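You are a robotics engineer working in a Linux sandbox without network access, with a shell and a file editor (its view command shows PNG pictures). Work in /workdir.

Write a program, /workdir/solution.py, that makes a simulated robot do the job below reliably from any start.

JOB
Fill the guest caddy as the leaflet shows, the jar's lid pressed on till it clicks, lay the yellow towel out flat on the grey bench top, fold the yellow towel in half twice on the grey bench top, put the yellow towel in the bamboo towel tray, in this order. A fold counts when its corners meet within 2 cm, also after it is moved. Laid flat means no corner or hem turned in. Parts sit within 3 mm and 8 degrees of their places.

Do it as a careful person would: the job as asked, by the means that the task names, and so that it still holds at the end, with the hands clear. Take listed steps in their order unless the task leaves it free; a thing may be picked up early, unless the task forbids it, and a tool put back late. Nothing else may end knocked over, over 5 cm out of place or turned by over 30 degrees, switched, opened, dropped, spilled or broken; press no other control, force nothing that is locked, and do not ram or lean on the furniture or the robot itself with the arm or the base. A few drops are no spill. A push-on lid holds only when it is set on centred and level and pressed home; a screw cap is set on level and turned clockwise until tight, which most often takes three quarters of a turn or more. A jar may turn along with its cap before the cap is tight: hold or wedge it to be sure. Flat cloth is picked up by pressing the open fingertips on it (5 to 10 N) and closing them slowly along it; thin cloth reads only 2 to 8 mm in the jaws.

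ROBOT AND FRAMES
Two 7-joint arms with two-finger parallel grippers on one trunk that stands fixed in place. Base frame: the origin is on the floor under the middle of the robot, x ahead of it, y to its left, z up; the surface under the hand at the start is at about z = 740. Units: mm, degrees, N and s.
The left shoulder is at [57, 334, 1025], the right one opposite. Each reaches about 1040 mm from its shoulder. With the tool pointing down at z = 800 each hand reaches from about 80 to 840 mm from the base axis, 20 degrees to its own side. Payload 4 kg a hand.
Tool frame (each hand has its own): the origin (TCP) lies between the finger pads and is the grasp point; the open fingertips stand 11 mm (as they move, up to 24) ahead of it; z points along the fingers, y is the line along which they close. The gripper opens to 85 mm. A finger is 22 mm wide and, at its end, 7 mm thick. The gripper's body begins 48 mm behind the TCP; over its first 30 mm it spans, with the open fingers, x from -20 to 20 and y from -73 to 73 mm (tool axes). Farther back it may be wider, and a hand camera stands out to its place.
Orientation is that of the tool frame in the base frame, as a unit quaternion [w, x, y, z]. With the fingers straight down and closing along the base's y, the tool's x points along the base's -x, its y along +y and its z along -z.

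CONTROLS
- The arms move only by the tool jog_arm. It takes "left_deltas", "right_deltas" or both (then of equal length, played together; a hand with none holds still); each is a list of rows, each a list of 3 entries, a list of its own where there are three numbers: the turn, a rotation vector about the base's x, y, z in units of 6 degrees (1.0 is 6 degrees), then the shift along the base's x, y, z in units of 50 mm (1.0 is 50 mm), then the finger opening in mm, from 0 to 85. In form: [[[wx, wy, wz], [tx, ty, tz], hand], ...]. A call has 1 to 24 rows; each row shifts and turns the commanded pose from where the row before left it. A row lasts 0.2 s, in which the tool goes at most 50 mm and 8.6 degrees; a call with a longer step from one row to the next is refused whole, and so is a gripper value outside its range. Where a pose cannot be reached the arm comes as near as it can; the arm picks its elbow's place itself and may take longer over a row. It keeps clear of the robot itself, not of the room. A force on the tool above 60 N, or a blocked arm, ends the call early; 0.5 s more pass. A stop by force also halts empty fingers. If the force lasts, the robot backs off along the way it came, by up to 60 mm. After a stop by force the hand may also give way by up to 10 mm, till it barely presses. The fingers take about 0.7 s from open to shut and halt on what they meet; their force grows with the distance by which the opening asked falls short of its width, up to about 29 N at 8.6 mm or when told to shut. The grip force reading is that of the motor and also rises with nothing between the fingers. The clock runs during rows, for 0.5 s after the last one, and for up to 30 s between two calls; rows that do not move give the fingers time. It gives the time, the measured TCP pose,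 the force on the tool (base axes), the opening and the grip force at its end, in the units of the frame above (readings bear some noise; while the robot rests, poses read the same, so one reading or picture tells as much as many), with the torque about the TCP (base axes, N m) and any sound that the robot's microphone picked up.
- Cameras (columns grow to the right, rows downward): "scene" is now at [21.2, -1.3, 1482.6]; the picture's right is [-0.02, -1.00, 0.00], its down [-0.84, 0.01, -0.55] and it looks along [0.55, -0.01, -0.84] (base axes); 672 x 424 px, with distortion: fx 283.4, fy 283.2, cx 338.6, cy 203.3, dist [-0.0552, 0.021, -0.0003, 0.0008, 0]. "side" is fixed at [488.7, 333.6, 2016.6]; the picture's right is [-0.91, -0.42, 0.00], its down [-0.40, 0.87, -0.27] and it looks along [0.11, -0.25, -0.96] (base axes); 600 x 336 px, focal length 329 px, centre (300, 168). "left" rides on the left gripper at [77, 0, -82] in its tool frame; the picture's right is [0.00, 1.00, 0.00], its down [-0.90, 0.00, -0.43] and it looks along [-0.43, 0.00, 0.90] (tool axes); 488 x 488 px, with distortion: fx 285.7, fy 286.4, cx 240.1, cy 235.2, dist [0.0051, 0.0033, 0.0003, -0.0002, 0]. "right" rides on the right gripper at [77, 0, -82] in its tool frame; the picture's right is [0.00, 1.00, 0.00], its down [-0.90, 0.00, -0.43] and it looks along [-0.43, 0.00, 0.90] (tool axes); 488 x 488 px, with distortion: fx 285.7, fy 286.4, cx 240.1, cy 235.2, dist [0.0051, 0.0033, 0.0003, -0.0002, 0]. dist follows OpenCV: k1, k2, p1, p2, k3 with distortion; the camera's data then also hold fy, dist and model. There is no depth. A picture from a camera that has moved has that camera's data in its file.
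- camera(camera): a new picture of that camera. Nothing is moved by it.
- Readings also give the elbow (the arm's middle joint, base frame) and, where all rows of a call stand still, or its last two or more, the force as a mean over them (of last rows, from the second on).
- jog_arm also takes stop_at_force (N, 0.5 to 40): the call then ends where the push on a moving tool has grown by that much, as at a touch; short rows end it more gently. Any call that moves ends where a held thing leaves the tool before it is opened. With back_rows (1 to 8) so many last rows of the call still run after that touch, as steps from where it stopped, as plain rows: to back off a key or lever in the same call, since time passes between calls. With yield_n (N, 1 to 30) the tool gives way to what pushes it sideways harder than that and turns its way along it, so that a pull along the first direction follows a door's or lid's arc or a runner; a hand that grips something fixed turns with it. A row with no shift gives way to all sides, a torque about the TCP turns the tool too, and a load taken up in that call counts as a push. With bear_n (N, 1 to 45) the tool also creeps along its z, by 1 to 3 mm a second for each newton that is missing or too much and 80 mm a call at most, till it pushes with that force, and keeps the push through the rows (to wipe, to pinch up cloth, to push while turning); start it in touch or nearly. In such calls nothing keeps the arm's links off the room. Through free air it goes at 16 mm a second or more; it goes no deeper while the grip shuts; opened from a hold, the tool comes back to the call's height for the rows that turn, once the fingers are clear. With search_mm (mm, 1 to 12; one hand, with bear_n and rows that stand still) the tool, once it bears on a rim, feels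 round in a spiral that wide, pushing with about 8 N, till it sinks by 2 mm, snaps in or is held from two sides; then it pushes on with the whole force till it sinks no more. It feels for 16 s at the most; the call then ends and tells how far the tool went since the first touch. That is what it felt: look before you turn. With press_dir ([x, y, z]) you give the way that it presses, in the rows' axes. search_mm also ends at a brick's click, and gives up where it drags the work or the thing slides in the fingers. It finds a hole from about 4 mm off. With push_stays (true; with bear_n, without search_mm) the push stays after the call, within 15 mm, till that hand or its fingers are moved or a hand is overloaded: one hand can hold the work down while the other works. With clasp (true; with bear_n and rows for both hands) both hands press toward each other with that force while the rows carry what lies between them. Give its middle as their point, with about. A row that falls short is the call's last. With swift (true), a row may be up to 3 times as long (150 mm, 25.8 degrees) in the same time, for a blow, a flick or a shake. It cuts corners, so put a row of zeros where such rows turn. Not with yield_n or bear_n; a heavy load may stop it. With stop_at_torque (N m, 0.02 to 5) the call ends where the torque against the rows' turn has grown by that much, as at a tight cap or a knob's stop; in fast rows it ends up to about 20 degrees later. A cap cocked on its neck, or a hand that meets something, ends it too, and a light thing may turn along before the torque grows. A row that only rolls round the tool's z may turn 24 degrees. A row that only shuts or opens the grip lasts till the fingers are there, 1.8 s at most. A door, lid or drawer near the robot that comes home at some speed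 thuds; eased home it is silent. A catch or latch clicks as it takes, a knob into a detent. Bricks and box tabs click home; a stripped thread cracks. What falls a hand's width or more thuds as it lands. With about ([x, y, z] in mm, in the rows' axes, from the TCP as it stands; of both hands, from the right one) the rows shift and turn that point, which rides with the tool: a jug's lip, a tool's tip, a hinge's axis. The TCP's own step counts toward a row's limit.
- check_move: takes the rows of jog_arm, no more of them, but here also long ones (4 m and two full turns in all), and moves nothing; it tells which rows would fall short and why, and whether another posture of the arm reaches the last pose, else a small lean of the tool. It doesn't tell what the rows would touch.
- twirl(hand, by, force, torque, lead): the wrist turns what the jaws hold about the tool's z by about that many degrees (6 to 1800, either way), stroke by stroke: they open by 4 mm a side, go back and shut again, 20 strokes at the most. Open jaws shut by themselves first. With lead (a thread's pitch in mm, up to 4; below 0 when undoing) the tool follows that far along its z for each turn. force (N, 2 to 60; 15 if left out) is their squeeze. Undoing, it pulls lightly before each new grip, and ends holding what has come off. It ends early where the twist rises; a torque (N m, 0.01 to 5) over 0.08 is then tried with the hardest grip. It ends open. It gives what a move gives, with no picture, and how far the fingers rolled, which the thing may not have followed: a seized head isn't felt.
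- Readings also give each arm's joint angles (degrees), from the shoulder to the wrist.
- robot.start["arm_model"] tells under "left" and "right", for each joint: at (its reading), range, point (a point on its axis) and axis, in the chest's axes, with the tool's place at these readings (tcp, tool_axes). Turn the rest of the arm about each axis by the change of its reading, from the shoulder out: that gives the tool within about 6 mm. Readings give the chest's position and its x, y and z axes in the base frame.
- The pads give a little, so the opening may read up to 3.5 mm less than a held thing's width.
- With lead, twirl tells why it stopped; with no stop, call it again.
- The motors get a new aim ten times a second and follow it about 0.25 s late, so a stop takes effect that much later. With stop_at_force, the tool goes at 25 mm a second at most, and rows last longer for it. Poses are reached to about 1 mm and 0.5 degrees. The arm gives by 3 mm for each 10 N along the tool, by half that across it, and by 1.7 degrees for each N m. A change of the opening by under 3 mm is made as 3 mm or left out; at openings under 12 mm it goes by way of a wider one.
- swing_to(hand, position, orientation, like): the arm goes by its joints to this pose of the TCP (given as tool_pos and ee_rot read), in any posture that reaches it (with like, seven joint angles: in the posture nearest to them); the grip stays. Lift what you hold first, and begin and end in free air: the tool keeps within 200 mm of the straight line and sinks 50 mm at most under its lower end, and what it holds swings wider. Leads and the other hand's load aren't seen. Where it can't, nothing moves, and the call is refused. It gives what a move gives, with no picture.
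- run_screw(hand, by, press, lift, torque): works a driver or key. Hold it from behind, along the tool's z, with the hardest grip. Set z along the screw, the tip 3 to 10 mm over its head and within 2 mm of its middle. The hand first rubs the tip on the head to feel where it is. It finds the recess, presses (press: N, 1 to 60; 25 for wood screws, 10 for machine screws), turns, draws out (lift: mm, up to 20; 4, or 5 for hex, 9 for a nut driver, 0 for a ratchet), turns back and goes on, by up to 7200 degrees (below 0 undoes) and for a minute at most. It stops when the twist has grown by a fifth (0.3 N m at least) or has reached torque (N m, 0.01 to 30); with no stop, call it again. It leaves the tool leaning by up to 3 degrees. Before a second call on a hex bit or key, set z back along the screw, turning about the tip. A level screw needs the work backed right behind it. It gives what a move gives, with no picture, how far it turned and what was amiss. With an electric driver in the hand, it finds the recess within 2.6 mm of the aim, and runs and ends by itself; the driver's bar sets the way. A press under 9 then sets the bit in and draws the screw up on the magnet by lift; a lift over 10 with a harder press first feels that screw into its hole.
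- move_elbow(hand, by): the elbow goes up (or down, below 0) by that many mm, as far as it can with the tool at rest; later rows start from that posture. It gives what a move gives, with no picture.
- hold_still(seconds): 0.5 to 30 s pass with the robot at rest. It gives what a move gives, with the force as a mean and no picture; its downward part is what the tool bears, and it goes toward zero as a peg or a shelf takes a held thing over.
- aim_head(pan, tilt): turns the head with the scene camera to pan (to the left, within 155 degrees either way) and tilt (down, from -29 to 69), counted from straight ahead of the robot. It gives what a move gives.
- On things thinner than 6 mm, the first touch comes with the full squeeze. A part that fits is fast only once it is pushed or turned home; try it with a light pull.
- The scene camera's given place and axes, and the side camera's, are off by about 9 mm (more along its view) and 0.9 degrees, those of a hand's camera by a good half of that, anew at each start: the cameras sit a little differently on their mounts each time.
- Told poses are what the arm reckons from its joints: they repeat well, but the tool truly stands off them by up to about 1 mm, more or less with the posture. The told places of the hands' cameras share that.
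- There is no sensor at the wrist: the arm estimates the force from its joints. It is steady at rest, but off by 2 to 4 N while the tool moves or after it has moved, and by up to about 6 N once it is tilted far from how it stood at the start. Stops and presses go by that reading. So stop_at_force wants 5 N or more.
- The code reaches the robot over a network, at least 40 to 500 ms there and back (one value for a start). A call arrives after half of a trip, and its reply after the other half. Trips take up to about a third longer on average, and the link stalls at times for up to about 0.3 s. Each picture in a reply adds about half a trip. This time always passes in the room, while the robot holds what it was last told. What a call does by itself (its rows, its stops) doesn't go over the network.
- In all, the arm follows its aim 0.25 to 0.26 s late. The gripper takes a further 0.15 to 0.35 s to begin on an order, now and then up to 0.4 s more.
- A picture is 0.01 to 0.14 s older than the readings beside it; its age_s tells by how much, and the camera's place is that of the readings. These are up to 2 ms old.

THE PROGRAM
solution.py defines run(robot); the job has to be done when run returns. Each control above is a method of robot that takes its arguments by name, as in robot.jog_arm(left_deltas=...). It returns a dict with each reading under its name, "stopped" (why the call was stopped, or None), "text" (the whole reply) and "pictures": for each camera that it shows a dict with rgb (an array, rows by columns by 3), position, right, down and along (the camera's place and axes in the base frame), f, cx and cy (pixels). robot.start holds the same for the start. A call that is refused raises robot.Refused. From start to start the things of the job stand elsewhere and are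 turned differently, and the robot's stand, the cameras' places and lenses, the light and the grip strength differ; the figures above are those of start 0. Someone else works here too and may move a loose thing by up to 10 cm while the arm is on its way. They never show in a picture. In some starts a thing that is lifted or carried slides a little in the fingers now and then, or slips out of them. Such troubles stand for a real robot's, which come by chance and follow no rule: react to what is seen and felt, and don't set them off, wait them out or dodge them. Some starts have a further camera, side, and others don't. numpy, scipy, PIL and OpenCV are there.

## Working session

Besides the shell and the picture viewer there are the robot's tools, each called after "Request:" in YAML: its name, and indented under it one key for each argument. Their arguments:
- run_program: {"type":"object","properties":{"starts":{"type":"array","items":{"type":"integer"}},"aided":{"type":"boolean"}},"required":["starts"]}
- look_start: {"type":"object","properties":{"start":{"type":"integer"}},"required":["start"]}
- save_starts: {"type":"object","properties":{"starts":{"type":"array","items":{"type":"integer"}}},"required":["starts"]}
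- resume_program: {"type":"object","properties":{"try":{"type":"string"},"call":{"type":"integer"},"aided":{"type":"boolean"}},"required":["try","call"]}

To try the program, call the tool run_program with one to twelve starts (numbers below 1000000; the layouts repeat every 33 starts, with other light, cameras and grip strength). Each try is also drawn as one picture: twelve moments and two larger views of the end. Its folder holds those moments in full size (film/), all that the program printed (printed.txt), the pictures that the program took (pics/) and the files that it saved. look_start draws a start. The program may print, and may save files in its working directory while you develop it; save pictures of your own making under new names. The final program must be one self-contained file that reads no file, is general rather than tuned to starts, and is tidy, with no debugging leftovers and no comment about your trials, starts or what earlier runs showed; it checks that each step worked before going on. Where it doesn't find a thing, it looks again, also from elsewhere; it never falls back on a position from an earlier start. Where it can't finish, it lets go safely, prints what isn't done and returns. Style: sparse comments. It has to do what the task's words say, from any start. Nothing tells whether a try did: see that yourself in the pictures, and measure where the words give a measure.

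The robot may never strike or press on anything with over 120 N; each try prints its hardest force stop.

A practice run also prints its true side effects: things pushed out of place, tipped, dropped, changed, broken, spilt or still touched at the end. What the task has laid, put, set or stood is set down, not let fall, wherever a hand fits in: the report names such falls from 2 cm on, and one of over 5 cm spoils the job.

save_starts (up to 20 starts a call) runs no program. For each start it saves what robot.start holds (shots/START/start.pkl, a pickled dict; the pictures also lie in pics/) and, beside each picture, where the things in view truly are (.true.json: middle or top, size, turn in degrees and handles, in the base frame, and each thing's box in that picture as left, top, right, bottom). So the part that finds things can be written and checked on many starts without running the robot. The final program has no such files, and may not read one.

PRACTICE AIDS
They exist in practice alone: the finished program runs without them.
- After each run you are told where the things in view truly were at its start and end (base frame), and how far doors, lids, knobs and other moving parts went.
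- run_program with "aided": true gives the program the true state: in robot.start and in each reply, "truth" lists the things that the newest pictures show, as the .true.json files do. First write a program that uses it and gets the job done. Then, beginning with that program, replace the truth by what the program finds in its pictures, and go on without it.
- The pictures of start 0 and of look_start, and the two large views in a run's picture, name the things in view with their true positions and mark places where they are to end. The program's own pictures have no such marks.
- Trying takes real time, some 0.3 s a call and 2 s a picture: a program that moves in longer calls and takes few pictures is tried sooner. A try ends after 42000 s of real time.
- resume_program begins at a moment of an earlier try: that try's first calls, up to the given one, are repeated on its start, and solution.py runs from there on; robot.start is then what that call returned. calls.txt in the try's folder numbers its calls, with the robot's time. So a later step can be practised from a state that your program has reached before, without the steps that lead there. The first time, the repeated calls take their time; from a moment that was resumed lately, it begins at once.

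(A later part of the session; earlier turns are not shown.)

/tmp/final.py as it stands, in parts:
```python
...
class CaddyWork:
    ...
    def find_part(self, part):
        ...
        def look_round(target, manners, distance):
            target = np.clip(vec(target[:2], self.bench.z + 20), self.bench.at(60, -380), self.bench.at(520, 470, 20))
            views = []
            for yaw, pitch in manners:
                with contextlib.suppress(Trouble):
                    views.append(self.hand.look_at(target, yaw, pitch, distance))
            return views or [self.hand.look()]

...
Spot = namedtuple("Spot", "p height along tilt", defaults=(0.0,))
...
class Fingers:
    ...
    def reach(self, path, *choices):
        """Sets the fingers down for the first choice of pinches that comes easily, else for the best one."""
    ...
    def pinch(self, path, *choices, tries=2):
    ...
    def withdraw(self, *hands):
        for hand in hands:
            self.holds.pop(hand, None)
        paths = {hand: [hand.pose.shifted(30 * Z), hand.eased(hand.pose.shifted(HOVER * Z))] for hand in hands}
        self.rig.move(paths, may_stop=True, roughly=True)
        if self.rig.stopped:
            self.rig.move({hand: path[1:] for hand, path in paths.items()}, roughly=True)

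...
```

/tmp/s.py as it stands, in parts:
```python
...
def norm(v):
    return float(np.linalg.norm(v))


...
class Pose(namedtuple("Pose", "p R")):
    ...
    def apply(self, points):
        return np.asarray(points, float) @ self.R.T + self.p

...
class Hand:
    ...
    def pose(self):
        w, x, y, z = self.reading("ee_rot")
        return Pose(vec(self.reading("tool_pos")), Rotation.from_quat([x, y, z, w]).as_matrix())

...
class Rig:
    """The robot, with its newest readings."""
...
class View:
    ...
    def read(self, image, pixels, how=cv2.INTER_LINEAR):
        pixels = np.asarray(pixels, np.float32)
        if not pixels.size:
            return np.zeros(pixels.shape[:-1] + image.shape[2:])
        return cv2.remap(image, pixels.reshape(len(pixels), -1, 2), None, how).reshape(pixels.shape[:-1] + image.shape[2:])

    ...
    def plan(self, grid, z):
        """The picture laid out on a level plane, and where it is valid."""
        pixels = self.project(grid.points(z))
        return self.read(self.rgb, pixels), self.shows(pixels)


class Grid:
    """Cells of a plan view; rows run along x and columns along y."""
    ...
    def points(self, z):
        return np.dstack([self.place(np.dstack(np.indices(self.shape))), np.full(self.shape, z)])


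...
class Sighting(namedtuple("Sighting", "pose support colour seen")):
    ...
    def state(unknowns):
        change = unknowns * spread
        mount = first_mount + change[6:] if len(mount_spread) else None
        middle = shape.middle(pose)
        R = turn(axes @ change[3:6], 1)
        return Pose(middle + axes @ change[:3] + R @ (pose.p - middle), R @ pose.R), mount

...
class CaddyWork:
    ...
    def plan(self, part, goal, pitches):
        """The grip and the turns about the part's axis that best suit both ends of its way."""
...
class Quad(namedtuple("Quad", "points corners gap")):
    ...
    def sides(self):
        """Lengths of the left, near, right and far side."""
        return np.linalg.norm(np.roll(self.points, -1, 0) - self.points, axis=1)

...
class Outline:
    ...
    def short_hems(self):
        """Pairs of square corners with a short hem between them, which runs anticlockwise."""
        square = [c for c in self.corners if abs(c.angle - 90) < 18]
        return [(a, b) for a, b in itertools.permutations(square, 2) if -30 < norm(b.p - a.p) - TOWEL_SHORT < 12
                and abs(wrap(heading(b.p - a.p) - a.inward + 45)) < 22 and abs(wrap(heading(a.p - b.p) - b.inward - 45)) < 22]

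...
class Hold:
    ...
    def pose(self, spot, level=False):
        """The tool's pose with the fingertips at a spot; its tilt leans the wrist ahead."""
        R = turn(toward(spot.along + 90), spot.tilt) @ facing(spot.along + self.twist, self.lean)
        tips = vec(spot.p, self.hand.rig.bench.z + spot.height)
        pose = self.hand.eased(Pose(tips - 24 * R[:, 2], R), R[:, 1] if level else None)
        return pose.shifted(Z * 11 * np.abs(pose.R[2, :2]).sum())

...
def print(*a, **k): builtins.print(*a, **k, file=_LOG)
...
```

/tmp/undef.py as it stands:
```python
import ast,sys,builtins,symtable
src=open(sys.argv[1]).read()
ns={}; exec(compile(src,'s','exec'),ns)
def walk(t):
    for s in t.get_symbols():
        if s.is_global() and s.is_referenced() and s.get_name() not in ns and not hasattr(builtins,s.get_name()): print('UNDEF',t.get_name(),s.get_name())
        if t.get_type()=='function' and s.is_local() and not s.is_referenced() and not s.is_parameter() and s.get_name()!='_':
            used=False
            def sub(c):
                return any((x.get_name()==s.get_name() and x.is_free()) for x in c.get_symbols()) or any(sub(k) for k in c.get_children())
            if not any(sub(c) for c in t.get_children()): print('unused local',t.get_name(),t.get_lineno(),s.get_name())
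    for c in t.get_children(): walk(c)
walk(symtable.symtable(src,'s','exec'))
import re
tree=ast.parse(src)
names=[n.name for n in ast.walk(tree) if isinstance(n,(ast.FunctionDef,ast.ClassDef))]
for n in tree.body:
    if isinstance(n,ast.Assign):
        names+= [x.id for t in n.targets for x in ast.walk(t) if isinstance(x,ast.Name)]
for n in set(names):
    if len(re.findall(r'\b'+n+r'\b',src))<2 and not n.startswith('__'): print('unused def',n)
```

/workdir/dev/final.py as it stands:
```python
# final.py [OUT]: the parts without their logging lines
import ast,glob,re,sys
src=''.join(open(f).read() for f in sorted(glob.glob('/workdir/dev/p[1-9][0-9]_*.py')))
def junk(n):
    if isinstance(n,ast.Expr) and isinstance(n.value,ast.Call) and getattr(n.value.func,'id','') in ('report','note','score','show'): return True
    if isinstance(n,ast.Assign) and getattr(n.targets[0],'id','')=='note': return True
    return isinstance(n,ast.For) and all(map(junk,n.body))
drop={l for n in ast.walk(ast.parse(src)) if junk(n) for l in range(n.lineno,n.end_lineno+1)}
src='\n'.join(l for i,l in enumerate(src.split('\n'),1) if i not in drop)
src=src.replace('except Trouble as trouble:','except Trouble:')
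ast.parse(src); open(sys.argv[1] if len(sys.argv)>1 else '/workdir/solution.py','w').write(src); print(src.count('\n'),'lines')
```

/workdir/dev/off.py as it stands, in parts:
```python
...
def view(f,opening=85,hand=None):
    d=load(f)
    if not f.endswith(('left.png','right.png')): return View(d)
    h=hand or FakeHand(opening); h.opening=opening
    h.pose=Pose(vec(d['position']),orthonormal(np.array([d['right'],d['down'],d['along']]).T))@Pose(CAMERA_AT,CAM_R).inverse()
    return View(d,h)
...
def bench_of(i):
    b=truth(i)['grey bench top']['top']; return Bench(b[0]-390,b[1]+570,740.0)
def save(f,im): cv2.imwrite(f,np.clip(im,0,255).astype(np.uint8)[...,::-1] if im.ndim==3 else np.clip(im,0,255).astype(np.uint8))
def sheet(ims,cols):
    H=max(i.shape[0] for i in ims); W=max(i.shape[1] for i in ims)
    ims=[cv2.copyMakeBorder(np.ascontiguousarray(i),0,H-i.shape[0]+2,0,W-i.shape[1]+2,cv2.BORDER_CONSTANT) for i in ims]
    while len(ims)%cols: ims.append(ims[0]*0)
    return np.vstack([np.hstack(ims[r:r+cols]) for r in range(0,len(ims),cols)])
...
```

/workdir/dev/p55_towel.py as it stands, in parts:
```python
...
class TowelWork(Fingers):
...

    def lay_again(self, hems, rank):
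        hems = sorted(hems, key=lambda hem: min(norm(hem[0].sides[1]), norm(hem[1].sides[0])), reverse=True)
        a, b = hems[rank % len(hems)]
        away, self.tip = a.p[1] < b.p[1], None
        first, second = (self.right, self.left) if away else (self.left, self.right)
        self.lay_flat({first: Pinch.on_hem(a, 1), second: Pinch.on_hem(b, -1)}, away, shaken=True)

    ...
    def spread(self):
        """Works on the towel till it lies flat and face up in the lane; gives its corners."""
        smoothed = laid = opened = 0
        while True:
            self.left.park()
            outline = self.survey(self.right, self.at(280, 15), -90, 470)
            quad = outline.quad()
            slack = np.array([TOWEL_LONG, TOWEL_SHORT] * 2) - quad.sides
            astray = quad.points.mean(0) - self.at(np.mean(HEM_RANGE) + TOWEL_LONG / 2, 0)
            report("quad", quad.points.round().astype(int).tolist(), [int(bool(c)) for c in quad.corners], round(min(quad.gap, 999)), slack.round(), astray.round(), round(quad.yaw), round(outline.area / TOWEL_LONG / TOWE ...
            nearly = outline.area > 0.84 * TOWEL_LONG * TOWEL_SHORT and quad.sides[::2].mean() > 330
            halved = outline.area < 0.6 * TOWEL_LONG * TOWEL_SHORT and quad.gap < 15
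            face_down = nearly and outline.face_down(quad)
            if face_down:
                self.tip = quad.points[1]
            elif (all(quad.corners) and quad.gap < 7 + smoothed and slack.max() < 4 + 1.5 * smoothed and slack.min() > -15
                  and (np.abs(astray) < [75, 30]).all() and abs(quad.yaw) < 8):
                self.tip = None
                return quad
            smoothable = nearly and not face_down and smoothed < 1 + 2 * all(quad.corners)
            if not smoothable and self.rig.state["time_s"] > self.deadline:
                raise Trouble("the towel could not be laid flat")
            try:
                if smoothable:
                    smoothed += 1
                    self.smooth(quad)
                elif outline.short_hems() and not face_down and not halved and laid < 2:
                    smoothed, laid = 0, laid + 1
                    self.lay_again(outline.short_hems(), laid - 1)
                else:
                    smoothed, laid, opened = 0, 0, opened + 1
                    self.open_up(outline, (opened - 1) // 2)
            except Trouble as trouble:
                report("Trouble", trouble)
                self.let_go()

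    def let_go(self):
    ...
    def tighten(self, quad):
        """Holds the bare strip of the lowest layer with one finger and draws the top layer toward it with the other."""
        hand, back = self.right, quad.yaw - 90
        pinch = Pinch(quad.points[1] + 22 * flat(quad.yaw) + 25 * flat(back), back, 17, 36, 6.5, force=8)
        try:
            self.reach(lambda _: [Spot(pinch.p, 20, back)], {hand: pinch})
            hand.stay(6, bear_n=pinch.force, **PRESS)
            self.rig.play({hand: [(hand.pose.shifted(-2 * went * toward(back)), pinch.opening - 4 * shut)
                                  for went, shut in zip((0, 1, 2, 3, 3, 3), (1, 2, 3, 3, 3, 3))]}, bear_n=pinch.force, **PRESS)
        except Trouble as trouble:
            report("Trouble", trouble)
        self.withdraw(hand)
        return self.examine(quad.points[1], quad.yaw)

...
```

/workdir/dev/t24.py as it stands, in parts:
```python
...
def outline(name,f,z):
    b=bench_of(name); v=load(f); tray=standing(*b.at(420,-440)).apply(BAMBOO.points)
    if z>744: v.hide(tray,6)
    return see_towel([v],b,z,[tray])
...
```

```bash
cd /workdir; grep -n 'camera right\|> plan\|> quad' runs/077_start1063/log.txt | tail -26 | cut -c1-150; python3 - <<'E'
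exec(open('dev/off.py').read())
b=bench_of(1063)
fs=sorted(glob.glob('runs/077_start1063/pics/*_right.png'))[-4:]
ims=[]
for f in fs:
    v=view(f); g=Grid(220,790,-360,10,0.9); ims.append(v.plan(g,743)[0][::-1,::-1])
save('/tmp/a.png',sheet(ims,4))
E
for r in runs/077_* runs/074_*; do [ -f $r/log.txt ] && (echo -n "$r: "; grep -h '> quad' $r/log.txt | awk '{n=split($0,a,"]"); printf "%s|", a[7]}' | tr -s ' ' | cut -c1-260; echo); done
```

```text
548:#377 camera right ('[[381, -323, 743], [383, -27, 743], [744, -23, 746], [745, -321, 743]]', 0.99, 753.0)
550:  > quad [[747, -24], [367, -27], [362, -325], [745, -326]] [1, 1, 1, 1] 4 [12. -4.  9. -8.] [57. -0.] 0 0.99
552:  > plan 2.7 [('right', 90, 0, 0, array([ 387.2, -301.8])), ('left', 90, 0, 0, array([391.7, -50.3]))]
563:#388 camera right ('[[270, -322, 743], [266, -25, 743], [628, -18, 746], [633, -316, 743]]', 0.97, 756.0)
565:  > quad [[630, -18], [249, -24], [252, -324], [633, -320]] [1, 1, 1, 1] 8 [11. -5. 11. -7.] [-58.   4.] 1 0.98
567:  > plan 1.1 [('right', -90, 0, 0, array([ 608.9, -295.9])), ('left', 90, 0, 0, array([606.5, -43.1]))]
575:#396 camera right ('[[385, -326, 743], [381, -29, 743], [743, -24, 746], [748, -322, 743]]', 0.98, 752.0)
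577:  > quad [[747, -25], [365, -29], [367, -329], [750, -326]] [1, 1, 1, 1] 4 [ 9. -6.  8. -7.] [59. -2.] 1 0.99
579:  > plan 2.5 [('right', 90, 0, 52.0, array([ 397.2, -317.5])), ('left', 90, 0, 52.0, array([395.7, -40.1]))]
597:#413 camera right ('[[302, -322, 743], [306, -28, 744], [634, -26, 746], [633, -324, 743]]', 0.9, 763.0)
600:#415 camera right ('[[302, -322, 743], [306, -28, 744], [634, -26, 746], [633, -324, 743]]', 0.9, 763.0)
602:  > quad [[637, -27], [277, -28], [271, -328], [633, -330]] [1, 1, 1, 1] 9 [33. -7. 29. -9.] [-44.  -3.] 0 0.92
604:  > plan 1.5 [('right', 90, 0, 0, array([ 610.3, -305.1])), ('left', 90, 0, 0, array([612.6, -51. ]))]
614:#425 camera right ('[[382, -323, 743], [383, -28, 743], [744, -25, 746], [746, -321, 743]]', 0.99, 753.0)
616:  > quad [[747, -27], [368, -28], [366, -325], [748, -324]] [1, 1, 1, 1] 4 [12. -3. 10. -4.] [59. -1.] 0 0.99
618:  > plan 2.6 [('right', 90, 0, 0, array([ 390.3, -301.2])), ('left', 90, 0, 0, array([392.1, -51.4]))]
629:#436 camera right ('[[266, -323, 743], [267, -25, 743], [629, -24, 746], [630, -322, 743]]', 1.0, 755.0)
632:#438 camera right ('[[266, -323, 743], [267, -25, 743], [629, -24, 746], [630, -322, 743]]', 1.0, 755.0)
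634:  > quad [[630, -25], [251, -25], [248, -325], [630, -327]] [1, 1, 1, 1] 6 [13. -7. 10. -8.] [-59.  -0.] 0 0.98
636:  > plan 1.5 [('right', 90, 0, 0, array([ 606.4, -302.7])), ('left', 90, 0, 0, array([606.9, -49.5]))]
646:#448 camera right ('[[382, -324, 743], [382, -26, 743], [743, -24, 747], [745, -320, 743]]', 0.99, 752.0)
648:  > quad [[746, -25], [365, -25], [364, -327], [747, -325]] [1, 1, 1, 1] 3 [11. -7.  9. -6.] [57. -0.] 0 0.99
650:  > plan 2.0 [('right', 90, 0, 36, array([ 385.4, -305.3]))]
663:  > plan 0.8 [('left', 90, 0, 36, array([389. , -64.9]))]
680:#472 camera right ('[[267, -441, 743], [479, -247, 761], [285, 45, 758], [501, -134, 743]]', 0.55, 770.0)
683:  > plan 1.3 [('right', -90, 0, 52.0, array([ 476. , -155.5]))]
runs/077_start1056:  31 [238. 44. 346. 49.| 39 [34. -1. -4. 11.| 5 [-4. 0. -5. -5.|

runs/077_start1057:  32 [143. 247. 140. 135.| 39 [30. 34. 11. 4.| 51 [146. 10. 19. -6.| 19 [29. -5. 17. -4.| 3 [-5. -3. -8. -2.|

runs/077_start1058:  31 [218. 40. 344. 50.| 7 [ 7. -4. 15. -4.| 3 [-4. -3. -7. -1.|

runs/077_start1060:  28 [207. 44. 341. 56.| 9 [-3. -3. 24. -6.| 2 [-5. -3. -7. -3.|

runs/077_start1062:  38 [235. 41. 340. 49.| 9 [-1. -2. -5. 4.| 3 [-7. -3. -9. -4.|

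runs/077_start1063:  28 [217. 44. 334. 54.| 119 [ 343. -271. 371. -293.| 999 [ 373. -298. 361. -302.| 149 [ 365. -244. 384. -223.| 65 [309. -70. 272. -19.| 43 [23. -9. 45. 37.| 13 [35. -2. 31. -8.| 4 [12. -4. 9. -8.| 8 [11. -5. 11. -7.| 4 [ 9. -6. 8. -7.| 9 [33. -7. 29. -9.| 4 [1

runs/077_start1065:  44 [254. 47. 343. 40.| 35 [34. 16. -4. 13.| 5 [-3. -1. -5. -0.|

runs/077_start1069:  29 [221. 39. 355. 43.| 8 [-0. -3. 28. -5.| 15 [-7. -4. 31. -9.| 12 [-6. -5. 13. -7.| 3 [-6. -4. -5. -5.|

runs/077_start1074:  33 [228. 43. 348. 51.| 41 [16. 71. 24. -4.| 54 [-14. 80. 0. 2.| 16 [47. 1. -3. 1.| 14 [41. -2. -6. -1.| 7 [31. -2. 28. -9.| 15 [-5. -1. 26. 3.| 8 [-3. -6. -5. 5.| 3 [-7. -3. -6. -4.|

runs/077_start1076:  31 [226. 28. 350. 54.| 26 [-19. 122. 181. -22.| 8 [-2. -2. -4. 9.| 4 [-8. -2. -5. -2.| 15 [192. -5. 194. 2.| 14 [222. -21. 202. 3.| 15 [223. -13. 204. 4.| 31 [138. 145. 69. 264.| 25 [260. 45. 126. 97.| 30 [165. -97. 102. -43.|

runs/077_start1079:  21 [243. 50. 270. 115.| 9 [-1. -2. -3. 5.| 2 [-4. -3. -4. -2.| 11 [196. -16. 196. 9.| 13 [214. -15. 202. 5.| 14 [227. -16. 223. -7.| 11 [ 7. -1. 28. -2.|

runs/077_start1082:  23 [231. 44. 263. 121.| 44 [123. -96. 102. -24.| 44 [122. -97. 100. -29.| 44 [123. -96. 102. -24.| 25 [42. -9. 32. 59.| 78 [ 277. -107. 362. -97.| 10 [-3. -3. -5. 9.| 2 [-8. -6. -6. -3.|
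```

View /tmp/a.png

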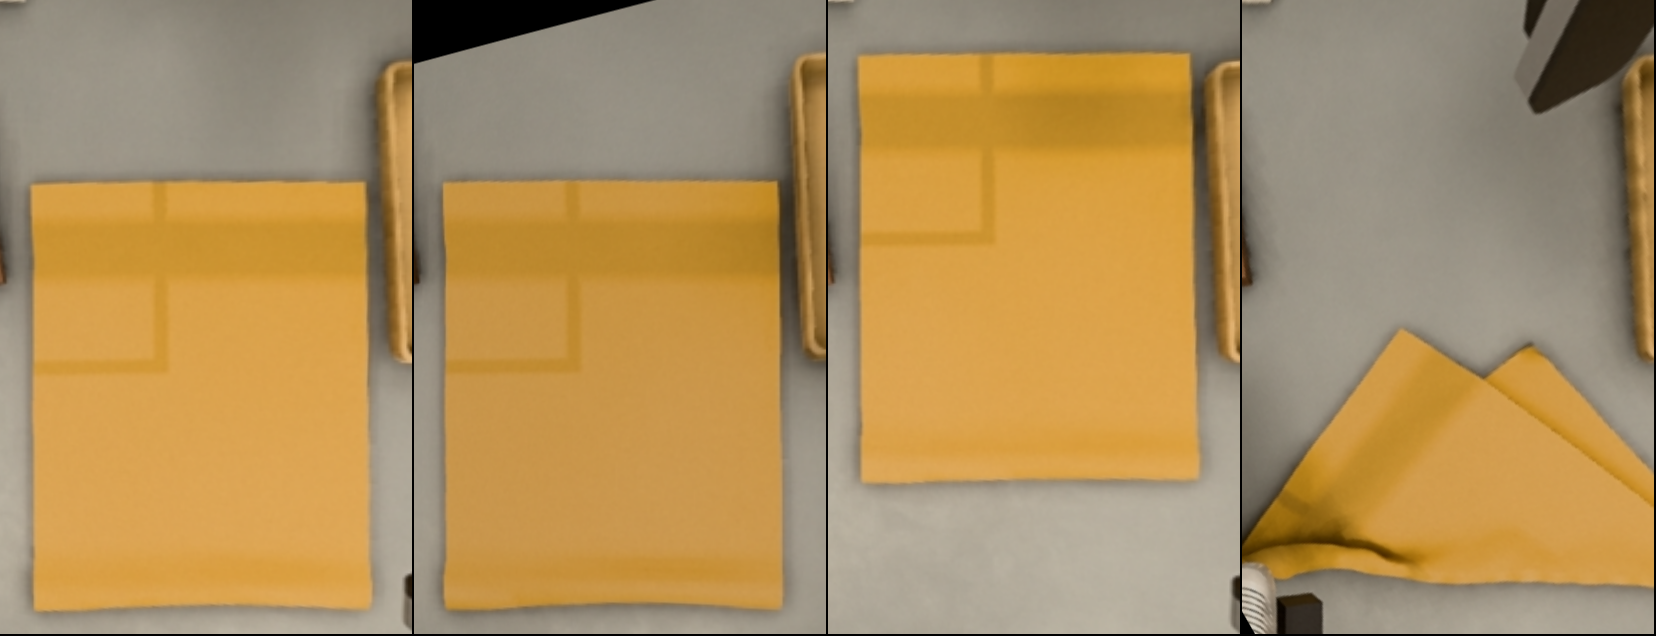

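```bash
cd /workdir; python3 - <<'E'
p='dev/p55_towel.py'; s=open(p).read()
def sub(a,b):
    global s
    assert s.count(a)==1,a
    s=s.replace(a,b)
sub('''    def lay_again(self, hems, rank):
        hems = sorted(hems, key=lambda hem: min(norm(hem[0].sides[1]), norm(hem[1].sides[0])), reverse=True)
        a, b = hems[rank % len(hems)]
        away, self.tip = a.p[1] < b.p[1], None
''','''    def lay_again(self, hems, tried):
        """Lays the towel by a hem that has not been tried, since one that is held may stay turned under."""
        def merit(hem):
            a, b = hem
            return (a.p[1] < b.p[1]) not in tried, min(norm(a.sides[1]), norm(b.sides[0]))

        a, b = max(hems, key=merit)
        away, self.tip = a.p[1] < b.p[1], None
        tried.append(away)
''')
sub('''        smoothed = laid = opened = 0
''','''        smoothed, laid, opened = 0, [], 0
''')
sub('''not halved and laid < 2:
                    smoothed, laid = 0, laid + 1
                    self.lay_again(outline.short_hems(), laid - 1)
                else:
                    smoothed, laid, opened = 0, 0, opened + 1''','''not halved and len(laid) < 2:
                    smoothed = 0
                    self.lay_again(outline.short_hems(), laid)
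                else:
                    smoothed, laid, opened = 0, [], opened + 1''')
sub('quad.gap < 15','quad.gap < 20')
open(p,'w').write(s)
E
cat > dev/x60.py <<'E'


import builtins, os, time as _time
np.set_printoptions(precision=1, suppress=True, linewidth=200, legacy='1.25')
_LOG = open('log.txt', 'w', buffering=1) if 'runs' in os.getcwd() else None
_T0, _STOP, _over = _time.time(), @STOP@, []
def _say(*a): builtins.print(*a, file=_LOG)
def report(what, *a):
    a = list(a)
    if a and isinstance(a[0], Shape):
        sh, s = a[:2]; a[:2] = [sh.name, s.pose.apply(sh.size * Z / 2), 'yaw %.1f' % s.pose.yaw, 'q %.2f %.2f %.2f' % tuple(s[1:])]
    _say('  >', what, *a)
def note(view, o): _say('   no outline' if o is None else '   outline area %.0f blind %.2f' % (o.area, o.blind.mean()))
def score(tag): _say('SCORE', tag)
def show(tag, q): _say('  >', tag, q.points.round().astype(int).tolist(), q.sides.round())
_call = Rig.call
def _logged(self, control, **a):
    if _time.time() > _STOP and not _over:
        _over.append(1); raise RuntimeError('the test ran out of real time')
    r = _call(self, control, **a)
    self.n = getattr(self, 'n', 0) + 1
    hs = [h for h in self.hands if h.name + '_deltas' in a or a.get('hand') == h.name]
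    _say(f'#{self.n} {control[:6]} {a.get("camera", "")} t={self.state["time_s"]} w={_time.time() - _T0:.0f}', *[f'{h.name[0]} {h.pose.p} F{h.force} o{h.opening}' for h in hs], (r.get('stopped') or '')[:110], r.get('heard') or '')
    return r
Rig.call = _logged
E
grep -n 'report(\|note(\|score(\|show(' dev/p3*.py dev/p1*.py dev/p2*.py | cut -c1-190; ls runs | grep -c start20; for r in runs/077_start1063 runs/077_start1056 runs/074_*0; do echo $r; ls -lt --time-style=full-iso $r | head -4 | cut -c30-; stat -c '%y log' $r/log.txt; done 2>&1 | head -30; ls -lt --time-style=full-iso runs | head -3
```

```text
dev/p30_parts.py:205:    def score(candidates, contours, step):
dev/p30_parts.py:234:    scores = np.concatenate([score(candidates[i:i + 5000], [sparse] * len(views), coarse) for i in range(0, len(candidates), 5000)])
dev/p30_parts.py:243:            near = score(best + step * moves, contours, step)
dev/p30_parts.py:260:    report("calibration", CADDY, sighting, hand.mount)
dev/p35_caddy.py:91:            report("find", CADDY, sighting)
dev/p35_caddy.py:112:            report("survey", part, sighting)
dev/p35_caddy.py:128:        report("level", part, sightings[0], sightings[0].pose.R[:, 2])
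dev/p35_caddy.py:129:        report("free", part, free, free.pose.R[:, 2])
dev/p35_caddy.py:158:        report("caddy", CADDY, sighting, sighting.pose.p - self.caddy.p, round(moved.support, 2), moved.pose.p - self.caddy.p)
dev/p35_caddy.py:165:            report("caddy again", CADDY, sighting)
dev/p35_caddy.py:184:                report("placed", part, sighting, self.caddy.inverse().apply(sighting.pose.p) - SEATS[part][0].p)
dev/p35_caddy.py:263:        report("plan", part.name, chosen and note)
dev/p35_caddy.py:288:            report("hover", part, sighting, sighting.pose.p - before.p)
dev/p35_caddy.py:307:        report("grip", part.name, hand.opening, (hand.pose.p - down.p))
dev/p35_caddy.py:323:            report(name, part, s, (tool.inverse() @ s.pose).p - held.p, rotvec((tool.inverse() @ s.pose).R @ held.R.T))
dev/p35_caddy.py:345:            report("insert", part.name, hand.pose.p - home.p, hand.force, bool(self.rig.stopped))
dev/p35_caddy.py:352:                report("search", part.name, hand.pose.p - home.p, hand.force)
dev/p35_caddy.py:397:        report("touch", hand.pose.p - down.p, hand.force)
dev/p35_caddy.py:401:                report("press", force, hand.pose.p - down.p, hand.force, self.rig.sounds)
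dev/p35_caddy.py:404:            report("press more", hand.pose.p - down.p, hand.force, self.rig.sounds)
dev/p10_core.py:38:            report("Trouble", trouble)
dev/p10_core.py:419:        report("bench", vars(self.bench))
7
runs/077_start1063

096 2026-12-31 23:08:17.152977578 +0000 film
201 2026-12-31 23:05:07.932986076 +0000 printed.txt
918 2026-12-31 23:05:07.928986076 +0000 log.txt
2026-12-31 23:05:07.928986076 +0000 log
runs/077_start1056

096 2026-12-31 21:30:44.644195814 +0000 film
718 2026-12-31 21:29:53.516198111 +0000 log.txt
096 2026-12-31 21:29:53.379873496 +0000 pics
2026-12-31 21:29:53.516198111 +0000 log
runs/074_start300

096 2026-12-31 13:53:11.453428707 +0000 film
 81 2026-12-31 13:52:11.449431401 +0000 printed.txt
096 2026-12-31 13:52:11.296199242 +0000 pics
stat: cannot statx 'runs/074_start300/log.txt': No such file or directory
total 924
drwxr-xr-x 4 agent agent 4096 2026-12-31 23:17:43.460952146 +0000 077_start1076
drwxr-xr-x 4 agent agent 4096 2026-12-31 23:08:17.200977576 +0000 077_start1063
```

```bash
cd /workdir; ls runs | grep 'start20' | tr '\n' ' '; stat -c '%y' runs/077_start1076/log.txt; STOP=$(date -u -d '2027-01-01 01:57' +%s); echo $STOP $(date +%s); sed "s/@STOP@/$STOP/" dev/x60.py > /tmp/x60.py
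python3 dev/final.py /workdir/final_v2.py; python3 /tmp/undef.py final_v2.py | grep -v 'unused local\|UNDEF top'
(cat dev/fake40.py; echo '_sh=[20,18,10]'; echo 'Outline.shortfall=lambda s,q:_sh.pop(0)'; echo '_s40=TowelWork.survey'; echo 'TowelWork.lay_again0=TowelWork.lay_again') > dev/fake60.py
(cat dev/p[1-9][0-9]_*.py; echo '_final=run'; cat dev/dev_common.py dev/x8.py; sed 's/_call/_call2/g; s/_logged/_logged2/g' /tmp/x60.py; echo 'run=guarded(_final)') > solution.py
timeout 200 dev/mockall.sh fake60.py 31 30 > /tmp/mockall.out 2>&1; grep -H 'LIMIT\|ARMS\|Error\|Trouble\|Not done\|All steps\|shortfall\|Traceback' /tmp/mock_31.txt /tmp/mock_30.txt | cut -c1-150 | head -30; grep -h '> plan [0-9]' /tmp/mock_31.txt /tmp/mock_30.txt | cut -c1-60
```

```text
032_start20 062_start200 062_start201 062_start202 062_start203 062_start204 062_start205 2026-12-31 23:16:17.468956008 +0000
1798768620 1798759500
/tmp/mock_31.txt:  > shortfall 20
/tmp/mock_31.txt:  > shortfall 18
/tmp/mock_31.txt:  > shortfall 10
/tmp/mock_31.txt:All steps are done; the towel's top layer stops about 10 mm short of the corner.
/tmp/mock_30.txt:  > shortfall 20
/tmp/mock_30.txt:  > shortfall 18
/tmp/mock_30.txt:  > shortfall 10
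/tmp/mock_30.txt:All steps are done; the towel's top layer stops about 10 mm short of the corner.
  > plan 1.5 [('right', 90, 0, 36, array([ 628. , -300.8]))]
  > plan 2.7 [('left', 90, 0, 36, array([ 548.9, -142.8]))]
  > plan 1.0 [('right', 90, 0, 52.0, array([ 487.6, -173.9])
  > plan 3.3 [('right', 90, 0, 0, array([ 344. , -337.6])), 
  > plan 1.5 [('right', -90, 0, 0, array([ 601. , -337.6])),
  > plan 1.9 [('right', 90, 0, 52.0, array([ 381. , -350.7])
  > plan 3.5 [('right', 90, -16, 56, array([ 440. , -346.7])
  > plan 3.6 [('right', 90, 0, 78, array([ 409.8, -381.6])),
  > plan 0.0 [('right', 90, 0, 36, array([436.3, -96.8]))]
  > plan 0.0 [('right', 90, 0, 36, array([436.3, -96.8]))]
  > plan 0.0 [('right', -90, 0, 72, array([ 469.1, -188.6]))
  > plan 0.0 [('right', 90, 0, 66, array([ 630., -327.]))]
  > plan 0.0 [('right', -90, 0, 72, array([ 620., -500.]))]
  > plan 1.6 [('right', 90, 16, 36, array([ 535. , -106.8]))
  > plan 1.1 [('left', 90, 0, 36, array([548.9,   7.2]))]
  > plan 1.4 [('right', 90, 0, 52.0, array([487.6, -23.2]))]
  > plan 3.1 [('right', -90, 16, 0, array([ 344. , -186.9]))
  > plan 1.5 [('right', -90, 0, 0, array([ 601. , -186.9])),
  > plan 2.4 [('right', -90, 0, 52.0, array([ 381. , -199.9]
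  > plan 4.1 [('right', 90, -16, 56, array([ 545. , -195.9])
  > plan 3.7 [('right', 90, 0, 78, array([ 409.8, -231.6])),
  > plan 0.0 [('right', 90, 0, 36, array([436.3,  53.2]))]
  > plan 0.0 [('right', 90, 0, 36, array([436.3,  53.2]))]
  > plan 0.0 [('right', -90, 0, 72, array([469.1, -38.6]))]
  > plan 0.0 [('right', 90, 0, 66, array([ 630., -177.]))]
  > plan 0.0 [('right', -90, 0, 72, array([ 620., -350.]))]
Traceback (most recent call last):
  File "/workdir/dev/final.py", line 11, in <module>
    ast.parse(src); open(sys.argv[1] if len(sys.argv)>1 else '/workdir/solution.py','w').write(src); print(src.count('\n'),'lines')
    ~~~~~~~~~^^^^^
    return compile(source, filename, mode, flags,
                   _feature_version=feature_version, optimize=optimize)
  File "<unknown>", line 2125
    self.withdraw(hand)
    ^^^^
IndentationError: expected an indented block after 'except' statement on line 2124
Traceback (most recent call last):
  File "/tmp/undef.py", line 2, in <module>
    src=open(sys.argv[1]).read()
        ~~~~^^^^^^^^^^^^^
FileNotFoundError: [Errno 2] No such file or directory: 'final_v2.py'
```

```bash
cd /workdir; python3 - <<'E'
p='dev/p55_towel.py'; s=open(p).read()
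a='''        try:
            self.reach(lambda _: [Spot(pinch.p, 20, back)], {hand: pinch})'''
assert a in s
s=s.replace(a,'''        with contextlib.suppress(Trouble):
            self.reach(lambda _: [Spot(pinch.p, 20, back)], {hand: pinch})''')
b='''        except Trouble as trouble:
            report("Trouble", trouble)
        self.withdraw(hand)
'''
assert b in s
s=s.replace(b,'        self.withdraw(hand)\n'); open(p,'w').write(s)
E
python3 dev/final.py /workdir/final_v2.py; python3 /tmp/undef.py final_v2.py | grep -v 'unused local\|UNDEF top'
(cat dev/p[1-9][0-9]_*.py; cat /tmp/x60.py) > solution.py; python3 -c "
exec(open('solution.py').read()); print(run, _STOP - _time.time())"; grep -n 'open(' solution.py; grep -n -A14 'def tighten' final_v2.py
```

```text
2221 lines
<function run at 0x7fb6cc9ca840> 9050.32628273964
2271:_LOG = open('log.txt', 'w', buffering=1) if 'runs' in os.getcwd() else None
2115:    def tighten(self, quad):
2116-        """Holds the bare strip of the lowest layer with one finger and draws the top layer toward it with the other."""
2117-        hand, back = self.right, quad.yaw - 90
2118-        pinch = Pinch(quad.points[1] + 22 * flat(quad.yaw) + 25 * flat(back), back, 17, 36, 6.5, force=8)
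2119-        with contextlib.suppress(Trouble):
2120-            self.reach(lambda _: [Spot(pinch.p, 20, back)], {hand: pinch})
2121-            hand.stay(6, bear_n=pinch.force, **PRESS)
2122-            self.rig.play({hand: [(hand.pose.shifted(-2 * went * toward(back)), pinch.opening - 4 * shut)
2123-                                  for went, shut in zip((0, 1, 2, 3, 3, 3), (1, 2, 3, 3, 3, 3))]}, bear_n=pinch.force, **PRESS)
2124-        self.withdraw(hand)
2125-        return self.examine(quad.points[1], quad.yaw)
2126-
2127-    def fold(self):
2128-        quad = self.spread()
2129-        quad = self.quarter(*self.halve(quad))
```

```bash
cd /workdir; for r in runs/077_*; do t=$(grep -m1 'wall clock' $r/log.txt | awk '{print $3}'); w=$(grep -o ' w=[0-9]*' $r/log.txt | tail -1 | cut -c4-); echo "$r T0=$(date -u -d @${t%.*} '+%F %T') w=$w end=$(date -u -d @$((${t%.*}+w)) '+%T') mtime=$(stat -c '%y' $r/log.txt | cut -c12-19)"; done
```

```text
runs/077_start1056 T0=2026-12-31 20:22:16 w=4056 end=21:29:52 mtime=21:29:53
runs/077_start1057 T0=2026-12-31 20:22:13 w=5435 end=21:52:48 mtime=21:52:50
runs/077_start1058 T0=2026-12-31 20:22:17 w=4199 end=21:32:16 mtime=21:32:17
runs/077_start1060 T0=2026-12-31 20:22:15 w=4997 end=21:45:32 mtime=21:45:34
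runs/077_start1062 T0=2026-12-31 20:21:34 w=4388 end=21:34:42 mtime=21:34:44
runs/077_start1063 T0=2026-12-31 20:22:17 w=9770 end=23:05:07 mtime=23:05:07
runs/077_start1065 T0=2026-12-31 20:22:15 w=4901 end=21:43:56 mtime=21:43:58
runs/077_start1069 T0=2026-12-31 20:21:31 w=5200 end=21:48:11 mtime=21:48:13
runs/077_start1074 T0=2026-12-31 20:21:33 w=7920 end=22:33:33 mtime=22:33:35
runs/077_start1076 T0=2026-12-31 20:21:35 w=10482 end=23:16:17 mtime=23:16:17
runs/077_start1079 T0=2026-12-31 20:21:35 w=5875 end=21:59:30 mtime=21:59:32
runs/077_start1082 T0=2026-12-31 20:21:35 w=9188 end=22:54:43 mtime=22:54:44
```

```bash
cd /workdir; STOP=$(date -u -d '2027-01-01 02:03' +%s); sed "s/@STOP@/$STOP/" dev/x60.py > /tmp/x60.py; (cat dev/p[1-9][0-9]_*.py; cat /tmp/x60.py) > solution.py; python3 -c "
exec(open('solution.py').read()); print(_STOP - _time.time())"; cat dev/ends.py
```

```text
9390.820374250412
import numpy as np, itertools, sys
D={300:[[526,-435,749],[519,-442,766],[525,-424,763],[528,-427,757]],
309:[[543,-431,749],[542,-437,771],[545,-416,760],[538,-417,754]],
313:[[591,-474,762],[590,-475,752],[587,-486,749],[587,-494,767]],
314:[[539,-476,749],[541,-483,766],[540,-464,761],[537,-465,755]],
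321:[[544,-333,749],[535,-328,765],[542,-322,759],[546,-316,755]],
322:[[549,-334,749],[532,-344,764],[542,-324,759],[543,-326,754]],
324:[[321,-282,743],[301,-302,759],[325,-268,757],[314,-272,743]],
325:[[544,-431,749],[533,-446,769],[539,-423,763],[542,-423,753]],
326:[[545,-333,749],[533,-343,766],[542,-322,760],[542,-322,754]],
327:[[545,-284,749],[530,-297,765],[542,-275,764],[543,-280,757]],
328:[[521,-437,749],[529,-437,766],[522,-423,760],[523,-425,754]],
329:[[532,-279,749],[517,-295,764],[526,-272,760],[527,-275,754]]}
for s,c in D.items():
    c=np.array(c,float); c=c[np.argsort(c[:,2])]
    P=lambda i,j:np.linalg.norm(c[i,:2]-c[j,:2])
    print(s,'max %.0f'%max(P(i,j) for i,j in itertools.combinations(range(4),2)),'| fold1 pairs %.0f %.0f'%(P(0,1),P(2,3)),'fold2 pairs %.0f %.0f'%(P(0,3),P(1,2)),'| rel',(c[1:,:2]-c[0,:2]).astype(int).tolist(), 'from mean %.0f'%np.linalg.norm(c[:,:2]-c[:,:2].mean(0),axis=1).max())
```

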